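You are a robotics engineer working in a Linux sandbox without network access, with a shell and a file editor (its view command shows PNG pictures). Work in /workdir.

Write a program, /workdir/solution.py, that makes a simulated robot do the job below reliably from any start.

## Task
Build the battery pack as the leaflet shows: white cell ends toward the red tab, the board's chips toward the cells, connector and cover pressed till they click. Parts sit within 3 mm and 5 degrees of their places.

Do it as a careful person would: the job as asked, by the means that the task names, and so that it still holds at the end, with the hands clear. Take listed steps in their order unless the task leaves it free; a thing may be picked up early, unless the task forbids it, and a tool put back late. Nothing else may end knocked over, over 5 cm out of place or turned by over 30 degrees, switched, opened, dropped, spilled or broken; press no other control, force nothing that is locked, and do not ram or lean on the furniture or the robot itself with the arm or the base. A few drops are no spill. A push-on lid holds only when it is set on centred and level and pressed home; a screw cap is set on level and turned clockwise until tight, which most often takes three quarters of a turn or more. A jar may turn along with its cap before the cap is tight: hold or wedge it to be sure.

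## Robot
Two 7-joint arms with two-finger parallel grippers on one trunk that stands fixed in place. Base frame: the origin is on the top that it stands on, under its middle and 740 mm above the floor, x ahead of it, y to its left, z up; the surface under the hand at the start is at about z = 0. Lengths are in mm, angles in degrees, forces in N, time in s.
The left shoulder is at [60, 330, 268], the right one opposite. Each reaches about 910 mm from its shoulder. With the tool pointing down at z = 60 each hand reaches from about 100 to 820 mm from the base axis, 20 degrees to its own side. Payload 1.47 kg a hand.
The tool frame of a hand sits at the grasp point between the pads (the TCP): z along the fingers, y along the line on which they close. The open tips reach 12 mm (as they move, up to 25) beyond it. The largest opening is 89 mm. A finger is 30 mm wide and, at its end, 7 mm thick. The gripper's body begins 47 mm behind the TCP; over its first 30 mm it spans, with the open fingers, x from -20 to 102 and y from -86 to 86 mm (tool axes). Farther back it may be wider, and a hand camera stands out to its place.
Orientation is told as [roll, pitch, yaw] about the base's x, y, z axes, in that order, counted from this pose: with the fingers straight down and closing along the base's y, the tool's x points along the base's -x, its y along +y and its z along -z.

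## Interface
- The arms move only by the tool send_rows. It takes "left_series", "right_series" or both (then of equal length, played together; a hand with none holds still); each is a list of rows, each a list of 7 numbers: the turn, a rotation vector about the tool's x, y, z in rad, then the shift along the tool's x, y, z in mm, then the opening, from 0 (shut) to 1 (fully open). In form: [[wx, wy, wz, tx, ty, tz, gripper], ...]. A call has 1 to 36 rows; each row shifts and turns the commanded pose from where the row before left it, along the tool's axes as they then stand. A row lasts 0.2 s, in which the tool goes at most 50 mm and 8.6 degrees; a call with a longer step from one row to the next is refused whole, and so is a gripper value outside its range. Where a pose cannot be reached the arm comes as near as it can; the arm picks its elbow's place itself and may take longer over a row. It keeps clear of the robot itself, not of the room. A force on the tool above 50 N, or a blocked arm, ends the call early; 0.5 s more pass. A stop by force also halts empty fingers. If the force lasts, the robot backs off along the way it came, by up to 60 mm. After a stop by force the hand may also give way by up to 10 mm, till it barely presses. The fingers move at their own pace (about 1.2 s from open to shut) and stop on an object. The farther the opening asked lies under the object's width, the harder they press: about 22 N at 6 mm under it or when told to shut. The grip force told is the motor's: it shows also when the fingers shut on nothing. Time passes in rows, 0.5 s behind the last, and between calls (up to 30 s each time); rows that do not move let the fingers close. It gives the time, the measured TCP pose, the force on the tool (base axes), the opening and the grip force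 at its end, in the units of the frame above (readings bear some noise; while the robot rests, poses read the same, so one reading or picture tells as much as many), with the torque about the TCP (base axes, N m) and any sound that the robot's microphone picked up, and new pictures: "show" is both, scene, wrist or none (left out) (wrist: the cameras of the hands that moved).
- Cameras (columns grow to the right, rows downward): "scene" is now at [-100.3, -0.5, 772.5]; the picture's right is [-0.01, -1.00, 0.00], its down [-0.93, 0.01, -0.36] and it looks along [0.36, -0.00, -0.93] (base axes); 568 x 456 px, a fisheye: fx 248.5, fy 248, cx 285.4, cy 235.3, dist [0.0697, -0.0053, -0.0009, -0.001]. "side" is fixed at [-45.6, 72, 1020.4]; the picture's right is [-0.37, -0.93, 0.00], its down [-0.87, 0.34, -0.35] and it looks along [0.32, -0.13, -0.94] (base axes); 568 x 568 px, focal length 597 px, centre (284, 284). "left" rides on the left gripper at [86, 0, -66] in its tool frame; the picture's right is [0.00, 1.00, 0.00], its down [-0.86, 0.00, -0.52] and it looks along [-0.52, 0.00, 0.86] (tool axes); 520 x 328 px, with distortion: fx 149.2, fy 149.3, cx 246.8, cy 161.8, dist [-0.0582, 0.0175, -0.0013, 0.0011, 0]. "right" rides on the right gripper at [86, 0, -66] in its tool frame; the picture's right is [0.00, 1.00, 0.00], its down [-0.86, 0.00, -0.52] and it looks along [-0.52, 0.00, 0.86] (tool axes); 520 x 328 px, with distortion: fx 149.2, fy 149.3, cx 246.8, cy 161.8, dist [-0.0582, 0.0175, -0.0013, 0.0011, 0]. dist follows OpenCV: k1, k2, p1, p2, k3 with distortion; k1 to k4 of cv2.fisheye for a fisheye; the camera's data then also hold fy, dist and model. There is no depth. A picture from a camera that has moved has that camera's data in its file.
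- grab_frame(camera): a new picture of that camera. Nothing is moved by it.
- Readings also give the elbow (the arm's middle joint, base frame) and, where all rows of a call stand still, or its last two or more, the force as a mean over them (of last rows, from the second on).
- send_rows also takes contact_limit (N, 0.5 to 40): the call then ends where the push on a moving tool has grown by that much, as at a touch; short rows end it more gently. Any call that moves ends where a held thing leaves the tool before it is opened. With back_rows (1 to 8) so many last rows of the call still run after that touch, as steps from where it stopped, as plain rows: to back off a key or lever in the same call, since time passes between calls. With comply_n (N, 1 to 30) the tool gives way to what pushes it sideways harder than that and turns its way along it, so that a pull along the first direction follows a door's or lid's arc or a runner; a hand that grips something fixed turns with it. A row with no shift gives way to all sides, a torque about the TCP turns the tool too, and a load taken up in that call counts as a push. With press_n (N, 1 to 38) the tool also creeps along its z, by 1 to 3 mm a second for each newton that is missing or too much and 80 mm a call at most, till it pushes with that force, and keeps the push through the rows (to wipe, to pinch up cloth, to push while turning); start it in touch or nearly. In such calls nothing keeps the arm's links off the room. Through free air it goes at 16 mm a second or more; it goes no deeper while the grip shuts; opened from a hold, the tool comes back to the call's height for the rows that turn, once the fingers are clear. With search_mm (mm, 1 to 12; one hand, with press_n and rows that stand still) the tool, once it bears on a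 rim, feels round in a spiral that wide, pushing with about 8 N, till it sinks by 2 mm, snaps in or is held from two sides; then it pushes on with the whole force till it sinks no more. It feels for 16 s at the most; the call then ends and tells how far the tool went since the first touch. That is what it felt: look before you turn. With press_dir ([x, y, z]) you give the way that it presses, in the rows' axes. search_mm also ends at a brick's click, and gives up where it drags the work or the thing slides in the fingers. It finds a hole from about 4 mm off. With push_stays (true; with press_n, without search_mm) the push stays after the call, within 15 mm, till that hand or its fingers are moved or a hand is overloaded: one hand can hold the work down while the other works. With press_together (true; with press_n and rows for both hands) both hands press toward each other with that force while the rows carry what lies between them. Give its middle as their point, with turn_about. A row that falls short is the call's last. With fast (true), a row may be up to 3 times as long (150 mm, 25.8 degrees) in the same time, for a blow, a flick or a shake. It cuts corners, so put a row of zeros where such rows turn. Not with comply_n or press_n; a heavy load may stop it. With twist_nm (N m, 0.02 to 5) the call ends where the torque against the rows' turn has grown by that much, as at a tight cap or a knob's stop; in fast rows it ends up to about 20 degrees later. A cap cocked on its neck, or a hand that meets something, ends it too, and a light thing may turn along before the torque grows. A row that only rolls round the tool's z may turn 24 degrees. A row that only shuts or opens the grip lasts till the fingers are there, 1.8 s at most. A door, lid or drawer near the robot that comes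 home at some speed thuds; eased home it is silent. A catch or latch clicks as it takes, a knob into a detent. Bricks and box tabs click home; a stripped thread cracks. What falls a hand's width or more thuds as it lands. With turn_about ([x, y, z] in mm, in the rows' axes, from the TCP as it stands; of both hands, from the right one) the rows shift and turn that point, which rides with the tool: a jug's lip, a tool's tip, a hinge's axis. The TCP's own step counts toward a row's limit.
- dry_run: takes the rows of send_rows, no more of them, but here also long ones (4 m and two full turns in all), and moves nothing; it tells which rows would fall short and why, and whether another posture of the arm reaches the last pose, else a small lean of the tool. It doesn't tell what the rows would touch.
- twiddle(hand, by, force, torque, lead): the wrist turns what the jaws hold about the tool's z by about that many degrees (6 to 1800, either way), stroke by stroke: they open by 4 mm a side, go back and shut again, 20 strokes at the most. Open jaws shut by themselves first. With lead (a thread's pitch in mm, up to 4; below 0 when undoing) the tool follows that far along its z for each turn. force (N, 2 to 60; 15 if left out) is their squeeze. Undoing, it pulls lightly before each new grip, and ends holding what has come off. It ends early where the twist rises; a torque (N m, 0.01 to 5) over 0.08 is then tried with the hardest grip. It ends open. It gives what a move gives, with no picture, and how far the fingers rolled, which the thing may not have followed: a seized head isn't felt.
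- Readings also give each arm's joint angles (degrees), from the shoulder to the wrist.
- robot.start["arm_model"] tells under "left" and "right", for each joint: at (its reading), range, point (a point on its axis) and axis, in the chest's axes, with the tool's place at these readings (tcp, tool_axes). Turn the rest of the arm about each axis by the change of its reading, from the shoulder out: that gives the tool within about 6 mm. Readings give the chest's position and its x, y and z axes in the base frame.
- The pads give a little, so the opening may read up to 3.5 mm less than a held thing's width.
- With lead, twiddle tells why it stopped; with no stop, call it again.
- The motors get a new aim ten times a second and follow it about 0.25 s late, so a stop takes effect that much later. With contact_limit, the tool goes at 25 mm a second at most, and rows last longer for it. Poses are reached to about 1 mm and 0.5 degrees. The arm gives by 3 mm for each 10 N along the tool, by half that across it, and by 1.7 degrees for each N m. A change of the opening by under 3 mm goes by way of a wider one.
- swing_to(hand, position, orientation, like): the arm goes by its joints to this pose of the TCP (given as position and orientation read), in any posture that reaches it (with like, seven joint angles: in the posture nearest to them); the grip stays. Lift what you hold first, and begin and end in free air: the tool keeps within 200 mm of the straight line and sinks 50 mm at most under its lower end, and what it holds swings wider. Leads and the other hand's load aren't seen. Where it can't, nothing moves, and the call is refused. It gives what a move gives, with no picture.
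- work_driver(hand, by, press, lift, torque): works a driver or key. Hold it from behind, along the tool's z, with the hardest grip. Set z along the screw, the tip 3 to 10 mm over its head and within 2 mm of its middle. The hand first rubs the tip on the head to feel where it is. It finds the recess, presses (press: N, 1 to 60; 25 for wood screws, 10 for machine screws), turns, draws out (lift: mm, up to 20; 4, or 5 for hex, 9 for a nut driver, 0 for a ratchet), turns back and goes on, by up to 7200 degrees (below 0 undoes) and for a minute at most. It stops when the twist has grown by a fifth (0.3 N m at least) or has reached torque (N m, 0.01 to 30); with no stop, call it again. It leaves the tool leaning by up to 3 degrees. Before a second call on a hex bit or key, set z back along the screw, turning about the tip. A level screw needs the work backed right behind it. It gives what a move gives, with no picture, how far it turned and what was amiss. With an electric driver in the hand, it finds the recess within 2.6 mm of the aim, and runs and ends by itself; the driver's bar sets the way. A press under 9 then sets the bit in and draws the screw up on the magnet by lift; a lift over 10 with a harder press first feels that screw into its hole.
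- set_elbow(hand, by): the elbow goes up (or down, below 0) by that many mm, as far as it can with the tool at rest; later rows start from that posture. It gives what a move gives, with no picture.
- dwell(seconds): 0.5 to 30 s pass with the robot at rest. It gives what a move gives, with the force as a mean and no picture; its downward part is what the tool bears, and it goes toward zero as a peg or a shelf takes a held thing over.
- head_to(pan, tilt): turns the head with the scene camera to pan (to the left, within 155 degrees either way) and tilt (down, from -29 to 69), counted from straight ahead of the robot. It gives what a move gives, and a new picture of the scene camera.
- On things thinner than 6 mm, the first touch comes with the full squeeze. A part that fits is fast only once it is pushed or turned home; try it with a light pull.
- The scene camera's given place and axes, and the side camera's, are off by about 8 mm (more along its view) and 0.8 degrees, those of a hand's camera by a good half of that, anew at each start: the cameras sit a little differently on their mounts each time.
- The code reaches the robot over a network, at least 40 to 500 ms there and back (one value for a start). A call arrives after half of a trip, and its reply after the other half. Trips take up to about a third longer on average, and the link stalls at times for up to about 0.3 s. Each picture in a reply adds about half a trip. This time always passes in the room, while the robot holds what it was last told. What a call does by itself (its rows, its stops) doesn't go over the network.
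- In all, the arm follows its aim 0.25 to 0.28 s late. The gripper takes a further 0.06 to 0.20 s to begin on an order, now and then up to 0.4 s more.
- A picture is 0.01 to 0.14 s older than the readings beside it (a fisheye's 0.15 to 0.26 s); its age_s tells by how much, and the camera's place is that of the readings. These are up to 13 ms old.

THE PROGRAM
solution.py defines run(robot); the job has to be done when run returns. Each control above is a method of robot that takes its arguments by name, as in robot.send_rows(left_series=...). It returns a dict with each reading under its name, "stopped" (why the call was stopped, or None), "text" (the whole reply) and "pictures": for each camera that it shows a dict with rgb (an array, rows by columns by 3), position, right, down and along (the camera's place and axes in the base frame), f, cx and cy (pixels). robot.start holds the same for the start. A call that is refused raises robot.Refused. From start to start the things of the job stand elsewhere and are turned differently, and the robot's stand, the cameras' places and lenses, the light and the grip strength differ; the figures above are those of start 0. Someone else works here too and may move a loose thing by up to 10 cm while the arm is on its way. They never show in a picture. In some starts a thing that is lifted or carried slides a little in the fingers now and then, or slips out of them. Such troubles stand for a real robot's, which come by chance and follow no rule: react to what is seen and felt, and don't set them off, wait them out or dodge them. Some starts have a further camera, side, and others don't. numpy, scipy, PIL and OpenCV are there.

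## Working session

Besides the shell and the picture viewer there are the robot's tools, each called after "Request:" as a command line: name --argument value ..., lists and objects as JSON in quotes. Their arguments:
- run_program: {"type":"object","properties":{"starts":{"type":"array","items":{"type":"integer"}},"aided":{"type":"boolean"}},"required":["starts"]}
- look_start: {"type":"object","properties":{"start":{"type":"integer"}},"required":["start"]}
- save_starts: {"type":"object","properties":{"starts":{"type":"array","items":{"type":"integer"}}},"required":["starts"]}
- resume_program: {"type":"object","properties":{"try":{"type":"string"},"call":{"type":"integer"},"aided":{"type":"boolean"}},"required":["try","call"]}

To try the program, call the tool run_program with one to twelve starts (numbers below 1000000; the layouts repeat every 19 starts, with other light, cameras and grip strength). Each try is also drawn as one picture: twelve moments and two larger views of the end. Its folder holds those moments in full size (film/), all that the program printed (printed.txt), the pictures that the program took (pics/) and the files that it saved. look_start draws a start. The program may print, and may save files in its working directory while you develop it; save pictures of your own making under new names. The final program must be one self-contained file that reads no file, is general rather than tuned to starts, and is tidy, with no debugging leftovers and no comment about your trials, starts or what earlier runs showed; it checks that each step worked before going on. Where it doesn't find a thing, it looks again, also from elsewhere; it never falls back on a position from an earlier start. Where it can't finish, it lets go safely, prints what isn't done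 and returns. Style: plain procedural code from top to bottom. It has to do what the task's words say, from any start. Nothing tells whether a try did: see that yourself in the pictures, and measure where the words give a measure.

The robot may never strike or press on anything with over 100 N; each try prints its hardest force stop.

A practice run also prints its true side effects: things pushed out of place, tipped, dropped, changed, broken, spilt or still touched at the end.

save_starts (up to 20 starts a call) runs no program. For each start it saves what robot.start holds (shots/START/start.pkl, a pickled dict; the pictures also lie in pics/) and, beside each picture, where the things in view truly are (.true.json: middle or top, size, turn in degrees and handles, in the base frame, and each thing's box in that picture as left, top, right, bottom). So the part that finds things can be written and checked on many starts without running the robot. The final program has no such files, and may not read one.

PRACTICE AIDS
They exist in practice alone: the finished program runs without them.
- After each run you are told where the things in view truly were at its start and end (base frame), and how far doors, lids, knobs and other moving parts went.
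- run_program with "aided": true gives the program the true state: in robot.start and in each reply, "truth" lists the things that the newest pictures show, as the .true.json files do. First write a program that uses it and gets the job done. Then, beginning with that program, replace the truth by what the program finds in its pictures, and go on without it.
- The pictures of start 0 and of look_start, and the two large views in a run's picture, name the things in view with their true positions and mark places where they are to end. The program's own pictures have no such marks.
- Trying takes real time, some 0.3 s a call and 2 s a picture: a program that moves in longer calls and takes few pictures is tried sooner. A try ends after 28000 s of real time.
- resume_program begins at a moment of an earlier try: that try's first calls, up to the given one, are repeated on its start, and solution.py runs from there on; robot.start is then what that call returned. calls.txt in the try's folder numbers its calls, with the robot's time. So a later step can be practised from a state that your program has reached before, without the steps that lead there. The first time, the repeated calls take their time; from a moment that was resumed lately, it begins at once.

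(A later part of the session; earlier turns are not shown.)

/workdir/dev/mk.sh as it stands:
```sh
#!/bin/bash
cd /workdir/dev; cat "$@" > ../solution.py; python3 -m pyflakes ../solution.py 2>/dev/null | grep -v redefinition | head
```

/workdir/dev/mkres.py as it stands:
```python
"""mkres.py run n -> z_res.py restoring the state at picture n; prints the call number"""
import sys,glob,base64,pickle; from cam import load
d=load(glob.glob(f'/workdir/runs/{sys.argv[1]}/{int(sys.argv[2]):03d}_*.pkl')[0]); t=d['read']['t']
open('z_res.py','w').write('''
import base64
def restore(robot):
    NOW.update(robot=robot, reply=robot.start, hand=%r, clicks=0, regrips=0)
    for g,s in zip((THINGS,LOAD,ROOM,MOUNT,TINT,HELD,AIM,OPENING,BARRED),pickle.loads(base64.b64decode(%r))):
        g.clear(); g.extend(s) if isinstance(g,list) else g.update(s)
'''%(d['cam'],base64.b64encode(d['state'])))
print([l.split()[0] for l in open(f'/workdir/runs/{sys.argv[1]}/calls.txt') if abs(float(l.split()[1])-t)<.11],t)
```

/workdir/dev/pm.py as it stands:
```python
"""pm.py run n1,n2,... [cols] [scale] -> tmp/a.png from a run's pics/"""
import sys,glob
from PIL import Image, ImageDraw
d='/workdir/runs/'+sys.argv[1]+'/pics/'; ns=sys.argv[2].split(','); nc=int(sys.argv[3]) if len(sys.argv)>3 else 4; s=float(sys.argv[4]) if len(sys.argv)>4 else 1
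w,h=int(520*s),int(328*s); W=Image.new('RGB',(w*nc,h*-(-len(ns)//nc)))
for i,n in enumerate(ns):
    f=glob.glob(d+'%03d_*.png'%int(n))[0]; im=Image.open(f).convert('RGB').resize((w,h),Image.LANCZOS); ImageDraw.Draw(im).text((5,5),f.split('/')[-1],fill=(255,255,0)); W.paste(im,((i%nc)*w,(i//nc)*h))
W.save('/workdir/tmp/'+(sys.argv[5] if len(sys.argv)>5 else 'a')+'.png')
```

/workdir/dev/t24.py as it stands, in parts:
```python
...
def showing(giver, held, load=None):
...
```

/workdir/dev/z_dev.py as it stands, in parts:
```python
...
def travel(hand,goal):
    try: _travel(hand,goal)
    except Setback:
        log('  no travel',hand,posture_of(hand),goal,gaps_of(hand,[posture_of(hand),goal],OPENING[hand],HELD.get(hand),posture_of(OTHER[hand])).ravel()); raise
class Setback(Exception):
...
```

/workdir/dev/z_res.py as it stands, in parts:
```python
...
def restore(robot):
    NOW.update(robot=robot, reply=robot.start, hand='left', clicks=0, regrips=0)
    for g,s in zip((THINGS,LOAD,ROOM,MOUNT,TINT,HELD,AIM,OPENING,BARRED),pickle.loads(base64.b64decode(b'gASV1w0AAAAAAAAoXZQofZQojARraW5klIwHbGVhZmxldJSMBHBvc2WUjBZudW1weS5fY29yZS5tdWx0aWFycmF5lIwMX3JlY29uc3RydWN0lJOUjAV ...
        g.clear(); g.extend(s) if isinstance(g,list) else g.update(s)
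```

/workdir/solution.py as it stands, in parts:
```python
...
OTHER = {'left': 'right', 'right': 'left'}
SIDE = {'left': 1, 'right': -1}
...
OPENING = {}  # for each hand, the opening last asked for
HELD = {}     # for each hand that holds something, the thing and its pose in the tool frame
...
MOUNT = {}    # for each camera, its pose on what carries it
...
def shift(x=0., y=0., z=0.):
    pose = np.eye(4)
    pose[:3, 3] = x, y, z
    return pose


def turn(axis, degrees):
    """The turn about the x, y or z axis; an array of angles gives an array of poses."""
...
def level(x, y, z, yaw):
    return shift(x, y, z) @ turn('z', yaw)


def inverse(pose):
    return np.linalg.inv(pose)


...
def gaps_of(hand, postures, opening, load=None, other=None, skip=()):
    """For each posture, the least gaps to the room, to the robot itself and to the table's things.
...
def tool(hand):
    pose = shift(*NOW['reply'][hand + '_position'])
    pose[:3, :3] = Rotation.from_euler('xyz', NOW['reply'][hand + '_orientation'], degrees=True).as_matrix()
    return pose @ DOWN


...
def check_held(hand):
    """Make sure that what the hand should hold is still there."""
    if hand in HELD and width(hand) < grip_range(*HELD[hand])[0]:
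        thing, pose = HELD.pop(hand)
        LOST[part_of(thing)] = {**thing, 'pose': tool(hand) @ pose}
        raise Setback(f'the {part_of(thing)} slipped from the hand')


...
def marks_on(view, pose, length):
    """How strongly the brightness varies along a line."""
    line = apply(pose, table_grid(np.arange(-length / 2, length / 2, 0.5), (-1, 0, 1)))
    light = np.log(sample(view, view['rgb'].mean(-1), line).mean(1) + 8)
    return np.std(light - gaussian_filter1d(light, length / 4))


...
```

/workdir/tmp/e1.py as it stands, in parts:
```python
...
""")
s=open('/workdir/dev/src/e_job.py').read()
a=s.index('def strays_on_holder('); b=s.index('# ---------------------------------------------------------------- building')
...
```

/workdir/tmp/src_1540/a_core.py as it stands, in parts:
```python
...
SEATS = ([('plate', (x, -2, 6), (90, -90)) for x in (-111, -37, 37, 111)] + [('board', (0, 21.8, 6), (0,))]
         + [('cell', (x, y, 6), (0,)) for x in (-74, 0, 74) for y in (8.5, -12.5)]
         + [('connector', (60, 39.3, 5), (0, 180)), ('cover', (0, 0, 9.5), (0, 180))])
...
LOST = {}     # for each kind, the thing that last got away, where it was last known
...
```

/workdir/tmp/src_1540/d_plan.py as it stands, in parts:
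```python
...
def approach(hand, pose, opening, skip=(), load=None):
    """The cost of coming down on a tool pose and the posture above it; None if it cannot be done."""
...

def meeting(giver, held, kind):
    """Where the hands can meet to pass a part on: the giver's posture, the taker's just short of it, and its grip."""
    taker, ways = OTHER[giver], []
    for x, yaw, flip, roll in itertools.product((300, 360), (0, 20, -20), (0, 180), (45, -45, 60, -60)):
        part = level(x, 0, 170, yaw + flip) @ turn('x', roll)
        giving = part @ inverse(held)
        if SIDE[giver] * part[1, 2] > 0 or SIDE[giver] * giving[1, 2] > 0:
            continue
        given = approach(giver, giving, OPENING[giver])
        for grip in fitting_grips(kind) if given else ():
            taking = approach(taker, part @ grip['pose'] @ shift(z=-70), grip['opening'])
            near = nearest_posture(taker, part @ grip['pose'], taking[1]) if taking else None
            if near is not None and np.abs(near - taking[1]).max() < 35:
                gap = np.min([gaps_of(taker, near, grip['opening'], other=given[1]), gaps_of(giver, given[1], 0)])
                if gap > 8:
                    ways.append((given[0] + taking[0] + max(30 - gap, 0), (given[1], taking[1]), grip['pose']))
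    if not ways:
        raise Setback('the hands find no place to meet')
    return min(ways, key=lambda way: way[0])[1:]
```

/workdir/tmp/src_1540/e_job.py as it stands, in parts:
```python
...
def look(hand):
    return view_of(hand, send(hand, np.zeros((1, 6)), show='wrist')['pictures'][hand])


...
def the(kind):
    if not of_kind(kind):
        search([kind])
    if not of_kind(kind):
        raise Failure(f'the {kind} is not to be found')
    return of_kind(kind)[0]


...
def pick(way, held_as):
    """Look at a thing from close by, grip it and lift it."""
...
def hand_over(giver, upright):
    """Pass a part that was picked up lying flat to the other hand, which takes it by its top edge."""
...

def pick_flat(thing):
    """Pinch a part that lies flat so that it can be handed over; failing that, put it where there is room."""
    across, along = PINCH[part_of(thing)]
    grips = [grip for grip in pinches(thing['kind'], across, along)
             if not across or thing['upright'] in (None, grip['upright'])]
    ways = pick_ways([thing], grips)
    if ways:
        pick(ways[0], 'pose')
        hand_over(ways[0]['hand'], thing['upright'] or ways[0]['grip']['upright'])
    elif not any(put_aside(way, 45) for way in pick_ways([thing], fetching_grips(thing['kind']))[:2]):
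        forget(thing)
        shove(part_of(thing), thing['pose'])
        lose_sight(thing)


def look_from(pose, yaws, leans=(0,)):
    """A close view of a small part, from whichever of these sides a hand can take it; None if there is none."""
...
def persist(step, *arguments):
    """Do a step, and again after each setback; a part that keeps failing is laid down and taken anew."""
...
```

```bash
cd /workdir/dev; python3 - <<'E'
def sub(f,a,b):
    s=open(f).read(); assert s.count(a)==1,(f,a,s.count(a)); open(f,'w').write(s.replace(a,b))
sub('src/d_plan.py','''def meeting(giver, held, kind):
''','''def showing(hand):
    """Postures, of this hand and the other, in which the other's camera faces the underside of a held flat part."""
    other, ways = OTHER[hand], []
    for x, yaw, tilt, spin in itertools.product((260, 340), (0, 30, -30), (70, 100), range(0, 360, 90)):
        part = level(x, 0, 200, yaw) @ turn('x', -SIDE[hand] * tilt) @ turn('z', spin)
        shown = approach(hand, part @ inverse(HELD[hand][1]), OPENING[hand], load=HELD[hand])
        for roll in range(0, 360, 90) if shown else ():
            pose = part @ level(0, 0, -190, roll) @ turn('y', 12) @ shift(*-MOUNT[other][:3, 3])
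            seen = approach(other, pose, OPENING[other])
            if seen and gaps_of(other, seen[1], OPENING[other], other=shown[1]).min() > 25:
                ways.append((shown[0] + seen[0], shown[1], seen[1]))
    if not ways:
        raise Setback('the hands find no place to show the part')
    return min(ways, key=lambda way: way[0])[1:]


def meeting(giver, held, kind):
''')
sub('src/e_job.py','''def pick_flat(thing):
''','''def find_top_edge(hand):
    """Let the other hand see the chips under a board that was picked up face down; they line its top edge."""
    for side, posture in zip((hand, OTHER[hand]), showing(hand)):
        travel(side, posture)
    view, (thing, pose) = look(OTHER[hand]), HELD[hand]
    check_held(hand)
    marks = [marks_on(view, tool(hand) @ pose @ shift(0, y, -1), 90) for y in (-4, 4)]
    if marks[1] > marks[0]:
        HELD[hand] = thing, pose @ turn('z', 180)


def pick_flat(thing):
''')
sub('src/e_job.py','''        pick(ways[0], 'pose')
        hand_over(''','''        pick(ways[0], 'pose')
        if thing['kind'] == 'flat board' and thing['upright'] == 90:
            find_top_edge(ways[0]['hand'])
        hand_over(''')
E
echo "wrap_log('showing',lambda r,h:'%s %s %s'%(h,*r))" >> z_dev.py
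python3 mkres.py 040_start229 55; grep -v "    fit" ../runs/040_start229/log.txt | awk '$1>470 && $1<600' | cut -c1-170; grep -E "^(def run|SEED)" -A12 ../runs/040_start229/solution.py | tail -40
```

```text
['325'] 525.3
 478.0   move err 0.7 d 20 [ 38.2 -10.4   1.7 156.5   0.9  34.  -44. ] [ 37.  -10.3   6.6 156.1   2.3  34.2 -19. ]
 481.2 SLIP board (301.8 -101.5 78.0|60.6)
 481.2 SETBACK the board slipped from the hand #51
 484.4     TRUE #52 board [314.0, -102.0, 13.0] yaw -138.0 tilt 90 [12.0, 14.0]
 484.4 retrieve board (302.2 -100.8 54.7|-119.4)
 484.4 pick board right cost 0.0 grip 0.0 (313.0 -117.6 16.0|-96.8) [ 40.  -10.4  -0.  156.4  -0.   34.  136.8]
 489.1 reach_down board (312.8 -118.3 16.0|-96.9)
 493.4 lower z 39.1 of 39.0 False
 495.7 SETBACK the board is not where it was last seen #53
 499.5   swing off 3.9240299186006027 [ 42.7 -24.9  -0.  146.3  -0.   58.6 132.7] [ 38.8 -24.9   3.8 146.2   1.7  58.7 131.4] None
 500.3     TRUE #54 board [313.0, -102.0, 13.0] yaw -139.0 tilt 90 [12.0, 14.0]
 500.3 strays #54 (314.0 -102.3 13.0|-136.0)
 507.1 reach_down stray board (314.0 -102.3 13.0|-136.0)
 510.6 lower z 34.0 of 32.8 False
 514.2 set_down (234.4 -7.1 28.8|43.7)
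 519.2 lower z 29.2 of 26.8 True
 522.6 lift_off board (314.0 -102.3 13.0|-136.0) True
 522.6 retrieve board (199.8 -40.0 9.3|-136.3)
 525.3     TRUE #55 board [200.0, -40.0, 1.0] yaw -136.0 tilt 90 [0.0, 2.0]
 525.3 strays #55 (199.8 -40.0 1.0|-136.0)
 530.3 marks_on 0.035
 530.3 marks_on 0.026
 530.3 inspect board (199.8 -40.0 1.0|-136.0) -> [('flat board', '(199.6 -40.4 1.0|-135.6)', 90)]
 530.3 pick flat board right cost 9.1 grip 6.8 (199.6 -40.4 1.0|-135.6) [ 59.6  16.7  -1.9 121.7   7.5  71.2   8.9]
 535.6 reach_down flat board (197.9 -41.7 1.0|-135.7)
 539.7 lower z 29.0 of 28.8 False
 543.9 meeting right [ 25.8  13.9  -6.4 115.7  50.5  80.1 -16.4] [ 27.  -25.3  -2.5 150.4  56.4  49.  -12.1]
 556.1 lower z 185.9 of 186.4 False
 571.9 lower z 45.5 of 29.0 True
 573.5 press 6 N -> z 45.4 F [-0.5, -0.7, 5.2] M [-0.02, 0.07, -0.01]
 576.5 lower z 44.6 of 29.0 True
 578.1 press 6 N -> z 39.0 F [0.4, 0.0, 0.3] M [0.01, 0.05, 0.06]
 580.5   move err 3.4 d 22 [ 61.1  24.9  -0.5 117.9   0.2  37.2 143.7] [ 61.2  22.   -0.5 117.7   0.2  40.2 143.7]
 583.7 lower z 45.2 of 40.4 True
 585.4 press 5 N -> z 44.9 F [-0.6, 1.3, 5.0] M [0.03, 0.03, -0.0]
 586.8 press_home board -0.5 True 1
 587.7 fill DONE 5 board
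def run(robot):
    """Build the pack, seat by seat."""
    NOW.update(robot=robot, reply=robot.start, hand='right', clicks=0)
    LOAD.update(holder=list(SLOTS), shell=[])
    for hand in HANDS:
        AIM[hand], OPENING[hand] = tool(hand), 88.5
    try:
        prepare()
        for seat in SEATS:
            if not is_filled(seat):
                persist(fill, seat)
    except Failure as failure:
        print(f'Stopped: {failure}. Not built in:', ', '.join(seat[0] for seat in SEATS if not is_filled(seat)))
--
SEED=2; JOLT=1; SPIN=2; PLAN={}
_run=run
def run(robot):
    R=np.random.default_rng(int(abs(np.sum(robot.start['pictures']['scene']['position']))*1000))
    for n in CHOICE(R):
        s=R.random()>.3; PLAN[n]=('l',(s*R.uniform(-30,30),s*R.uniform(-22,22),s*float(np.clip(R.normal(0,25),-45,45))))
    print({k:np.round(v[1]).tolist() for k,v in PLAN.items()})
    _run(robot)
CHOICE=lambda R:[4]

# ---- simulated slips (development only): PLAN maps the number of parts built in to a slip
SAID=[]; RNG=np.random.default_rng(SEED)
def truth_log(kind):
    T=[o for o in NOW['reply'].get('truth') or [] if o['name']==NAMES[kind]]
    homes=[apply(t['pose'],p[1]) for f in('holder','shell') for t in of_kind(f) for p in LOAD[f]]
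```

```bash
cd /workdir/dev; cat > z_exp.py <<'E'

def run(robot):
    restore(robot)
    LOST['board']={'kind':'stray board','pose':level(199.8,-40,9,44)}
    persist(fill,SEATS[4])
    look_from(the('shell')['pose']@shift(0,21.8),[-90],(30,15,0))
    persist(withdraw)
E
./mk.sh src/*.py z_dev.py z_res.py z_exp.py
```

```text
(no output)
```

Request:
resume_program --try "040_start229" --call 325

```text
start 229: the program ran to its end; ended at 704 s after 133 calls; force stops 0; side effects: none; picture: runs/054_start229/film.png
truly, at the start (base frame, mm): battery shell middle [304.0, -126.0, 6.0], turned -99.0 degrees; battery cell middle [112.0, 15.0, 9.0], turned -136.0 degrees; battery cell middle [196.0, 256.0, 9.0], turned 138.0 degrees; battery cell middle [402.0, 320.0, 9.0], turned 152.0 degrees; battery cell middle [161.0, 142.0, 9.0], turned -149.0 degrees; battery cell middle [436.0, 32.0, 9.0], turned 170.0 degrees; battery cell middle [468.0, 118.0, 9.0], turned 101.0 degrees; contact plate middle [359.0, -307.0, 13.0], turned -95.0 degrees; contact plate middle [356.0, -347.0, 13.0], turned -95.0 degrees; contact plate middle [353.0, -387.0, 13.0], turned -95.0 degrees; contact plate middle [350.0, -427.0, 13.0], turned -95.0 degrees; protection board middle [419.0, -372.0, 13.0], turned -95.0 degrees; connector block middle [232.0, -399.0, 8.0], turned -148.0 degrees; battery cover middle [431.0, -138.0, 10.0], turned -93.0 degrees; leaflet middle [579.0, -108.0, 133.0], turned -90.0 degrees; ribbed cell holder middle [341.0, 159.0, 4.0], turned -92.0 degrees
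truly, at the end (base frame, mm): battery shell middle [311.0, -126.0, 6.0], turned -102.0 degrees; battery cell middle [112.0, 15.0, 9.0], turned -136.0 degrees; battery cell middle [196.0, 256.0, 9.0], turned 138.0 degrees; battery cell middle [402.0, 320.0, 9.0], turned 152.0 degrees; battery cell middle [161.0, 142.0, 9.0], turned -149.0 degrees; battery cell middle [436.0, 32.0, 9.0], turned 170.0 degrees; battery cell middle [468.0, 118.0, 9.0], turned 101.0 degrees; contact plate middle [347.0, -105.0, 8.0], turned -12.0 degrees; contact plate middle [278.0, -223.0, 12.0], turned 78.0 degrees; contact plate middle [284.0, -150.0, 17.0], turned 80.0 degrees; contact plate middle [322.0, -6.0, 12.0], turned 78.0 degrees; protection board middle [323.0, -120.0, 12.0], turned -102.0 degrees; connector block middle [232.0, -399.0, 8.0], turned -148.0 degrees; battery cover middle [431.0, -138.0, 10.0], turned -93.0 degrees
Setback: the board does not go into its seat.
```

```bash
cd /workdir; d=$(ls -d runs/*_start229 | tail -1); echo $d; cut -c1-200 $d/log.txt | grep -v "    fit"; cat $d/printed.txt; ls $d/pics | grep png | tr '\n' ' '
```

```text
runs/054_start229
 520.4   swing off 3.799999999999985 [ 49.7 -19.3   0.  164.4   0.   34.8  56.5] [ 46.3 -19.1   3.8 164.3   2.   34.9  55. ] None
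 521.2 retrieve board (199.8 -40.0 9.0|44.0)
 523.5 strays #2 (303.7 -97.1 13.0|72.0)
 530.2 reach_down stray board (303.7 -97.1 19.5|72.0)
 533.8 lower z 40.5 of 39.3 False
 537.4 set_down (205.3 -105.3 28.8|72.0)
 542.0 lower z 29.5 of 26.8 True
 545.4 lift_off board (303.7 -97.1 13.0|72.0) True
 545.4 retrieve board (219.9 -60.0 9.7|72.1)
 550.7 strays #3 (224.0 -59.9 1.0|68.0)
 556.3 marks_on 0.023
 556.3 marks_on 0.035
 556.3 inspect board (224.0 -59.9 1.0|68.0) -> [('flat board', '(221.4 -58.5 1.0|70.8)', 90)]
 556.3 pick flat board right cost 9.3 grip 6.8 (221.4 -58.5 1.0|70.8) [ 76.7  16.9 -14.2 121.9  -0.3  71.3  -8.6]
 560.5 reach_down flat board (221.0 -60.5 1.0|70.7)
 564.4 lower z 29.0 of 28.8 False
 568.5 showing right [ 59.1 -45.6  -0.6 167.5   1.7  18.1  -2.8] [-16.   30.2   6.2 150.   62.6 106.8 -84.2]
 576.7 marks_on 0.056
 576.7 marks_on 0.413
 576.7 meeting right [ 25.8  13.9  -6.4 115.7  50.5  80.2 -16.4] [ 27.  -25.3  -2.5 150.4  56.4  49.  -12.1]
 588.8 lower z 185.8 of 185.8 False
 604.1 lower z 46.2 of 29.0 True
 605.7 press 6 N -> z 46.1 F [-1.3, -0.1, 5.8] M [0.02, 0.1, -0.05]
 608.6 lower z 44.6 of 29.0 True
 610.2 press 6 N -> z 44.0 F [-2.4, 0.5, 6.7] M [0.08, 0.05, -0.07]
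 613.2 lower z 44.1 of 29.0 True
 614.8 press 6 N -> z 43.9 F [-1.5, 1.2, 6.1] M [0.05, -0.01, -0.03]
 617.9 lower z 43.6 of 29.0 True
 619.5 press 6 N -> z 43.6 F [0.3, 0.5, 4.5] M [0.04, -0.2, -0.02]
 622.7 lower z 43.9 of 29.0 True
 624.3 press 6 N -> z 43.5 F [-2.3, 1.8, 7.4] M [0.03, -0.12, 0.02]
 627.4 lower z 43.5 of 29.0 True
 629.0 press 6 N -> z 43.4 F [-0.1, 0.6, 5.7] M [-0.02, 0.04, 0.01]
 632.1 lower z 43.6 of 29.0 True
 633.9 press 6 N -> z 43.5 F [-0.9, 0.8, 6.5] M [-0.0, -0.03, 0.04]
 637.1 lower z 43.7 of 29.0 True
 638.7 press 6 N -> z 43.5 F [-0.1, 0.0, 4.6] M [0.03, 0.04, -0.01]
 641.9 lower z 43.6 of 29.0 True
 643.5 press 6 N -> z 43.5 F [0.5, 0.7, 4.5] M [0.0, 0.0, 0.01]
 646.7 lower z 43.5 of 29.0 True
 648.3 press 6 N -> z 43.5 F [-1.2, 0.7, 4.6] M [0.04, 0.09, -0.04]
 651.4 lower z 43.5 of 29.0 True
 653.0 press 6 N -> z 43.5 F [0.5, -0.4, 5.6] M [0.01, 0.08, 0.04]
 656.3 lower z 43.0 of 29.0 True
 657.9 press 6 N -> z 43.1 F [0.0, 0.3, 5.5] M [0.02, 0.1, 0.08]
 661.1 lower z 43.3 of 29.0 True
 662.7 press 6 N -> z 43.2 F [0.9, -0.5, 4.3] M [-0.0, -0.06, -0.01]
 665.9 lower z 43.4 of 29.0 True
 667.5 press 6 N -> z 43.1 F [-1.5, 1.1, 7.2] M [0.03, 0.16, -0.03]
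 670.8 lower z 43.4 of 29.0 True
 672.4 press 6 N -> z 43.3 F [0.3, 0.0, 6.1] M [0.01, 0.05, 0.0]
 672.4 SETBACK the board does not go into its seat #7
 686.0 lower z 36.5 of 29.0 True
 687.5 press 6 N -> z 36.4 F [-1.2, 2.6, 6.0] M [0.04, 0.03, -0.03]
 693.3 lower z 45.4 of 40.4 True
 694.9 press 5 N -> z 44.8 F [-1.2, 1.3, 5.3] M [0.01, 0.06, -0.02]
 696.3 press_home board -0.6 True 1
 697.1 fill DONE 5 board
Setback: the board does not go into its seat.
370_right.png 372_right.png 374_right.png 393_right.png 396_right.png 399_right.png 409_left.png 423_left.png 490_left.png 492_left.png 508_left.png 
```

```bash
cd /workdir/dev; python3 pm.py 054_start229 370,372,374,393,396,399,409,423,490,492,508 3 1.25 a; ls ../runs | tail -3; grep -c find_top_edge src/e_job.py
```

```text
053_start276
053_start277
054_start229
2
```

View /workdir/tmp/a.png

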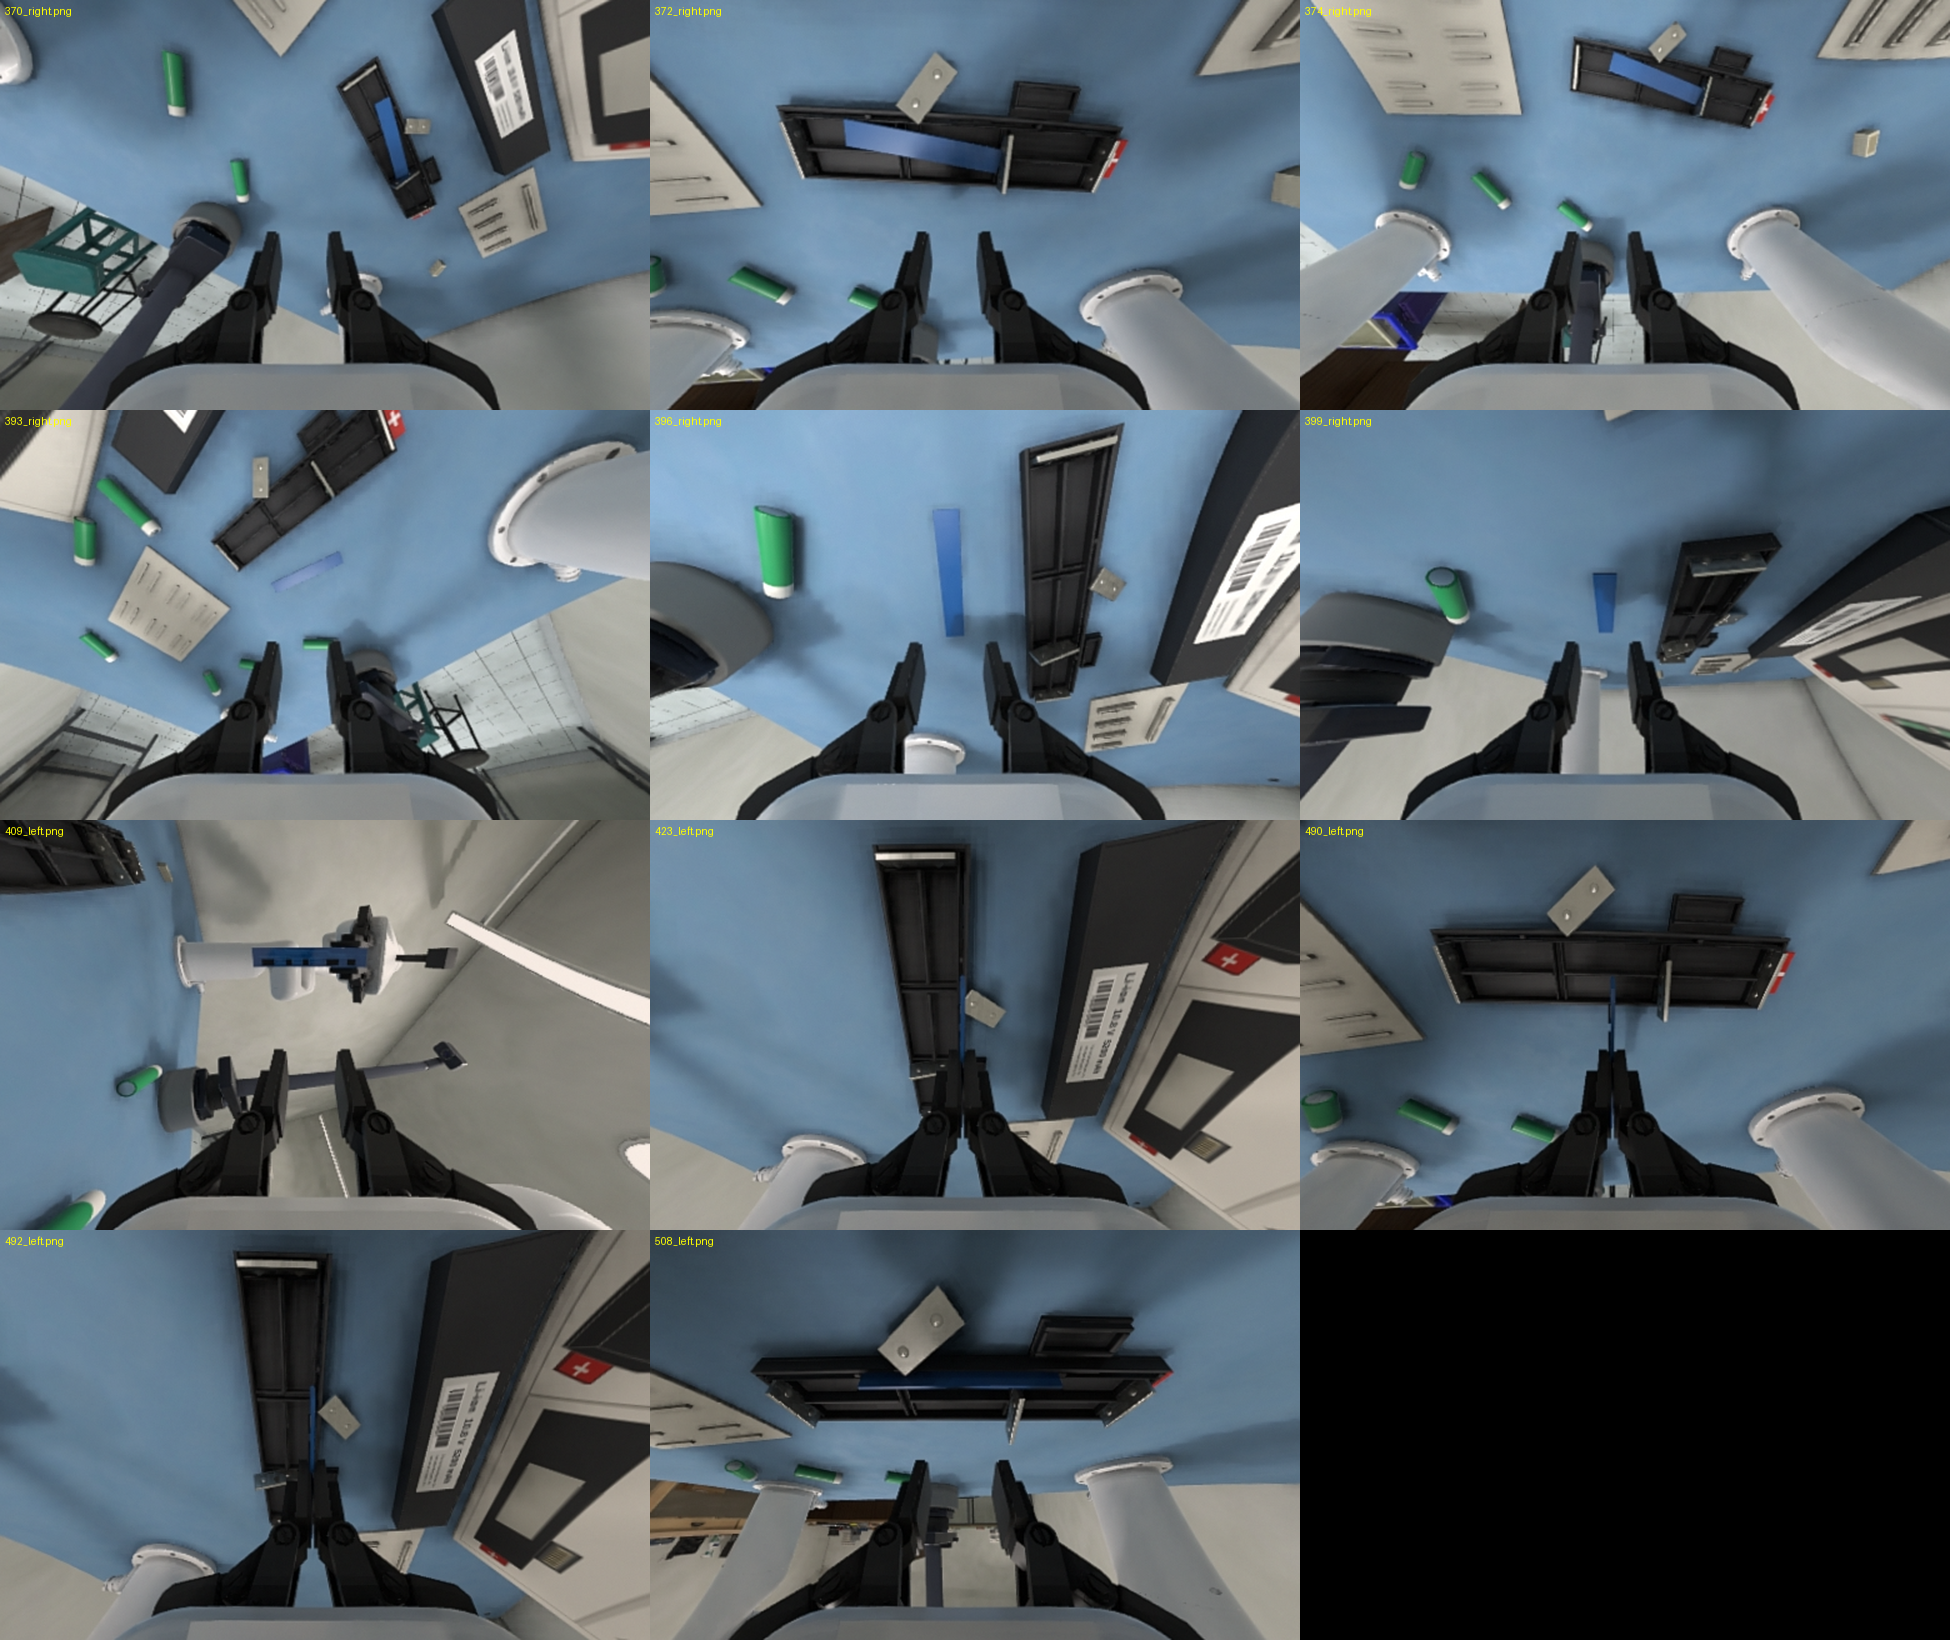

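```bash
cd /workdir/dev; ./mk.sh src/*.py; python3 lint.py; awk 'length>120' ../solution.py; wc -l ../solution.py src/*.py; diff ../tmp/final_1540.py ../solution.py 2>/dev/null || diff tmp/final_1540.py ../solution.py
```

```text
  1915 ../solution.py
   366 src/a_core.py
   181 src/b_move.py
   363 src/c_see.py
   212 src/d_plan.py
   793 src/e_job.py
  3830 total
1087a1088,1103
> def showing(hand):
>     """Postures, of this hand and the other, in which the other's camera faces the underside of a held flat part."""
>     other, ways = OTHER[hand], []
>     for x, yaw, tilt, spin in itertools.product((260, 340), (0, 30, -30), (70, 100), range(0, 360, 90)):
>         part = level(x, 0, 200, yaw) @ turn('x', -SIDE[hand] * tilt) @ turn('z', spin)
>         shown = approach(hand, part @ inverse(HELD[hand][1]), OPENING[hand], load=HELD[hand])
>         for roll in range(0, 360, 90) if shown else ():
>             pose = part @ level(0, 0, -190, roll) @ turn('y', 12) @ shift(*-MOUNT[other][:3, 3])
>             seen = approach(other, pose, OPENING[other])
>             if seen and gaps_of(other, seen[1], OPENING[other], other=shown[1]).min() > 25:
>                 ways.append((shown[0] + seen[0], shown[1], seen[1]))
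>     if not ways:
>         raise Setback('the hands find no place to show the part')
>     return min(ways, key=lambda way: way[0])[1:]
> 
> 
1415a1432,1442
> def find_top_edge(hand):
>     """Let the other hand see the chips under a board that was picked up face down; they line its top edge."""
>     for side, posture in zip((hand, OTHER[hand]), showing(hand)):
>         travel(side, posture)
>     view, (thing, pose) = look(OTHER[hand]), HELD[hand]
>     check_held(hand)
>     marks = [marks_on(view, tool(hand) @ pose @ shift(0, y, -1), 90) for y in (-4, 4)]
>     if marks[1] > marks[0]:
>         HELD[hand] = thing, pose @ turn('z', 180)
> 
> 
1423a1451,1452
>         if thing['kind'] == 'flat board' and thing['upright'] == 90:
>             find_top_edge(ways[0]['hand'])diff: tmp/final_1540.py: No such file or directory
```

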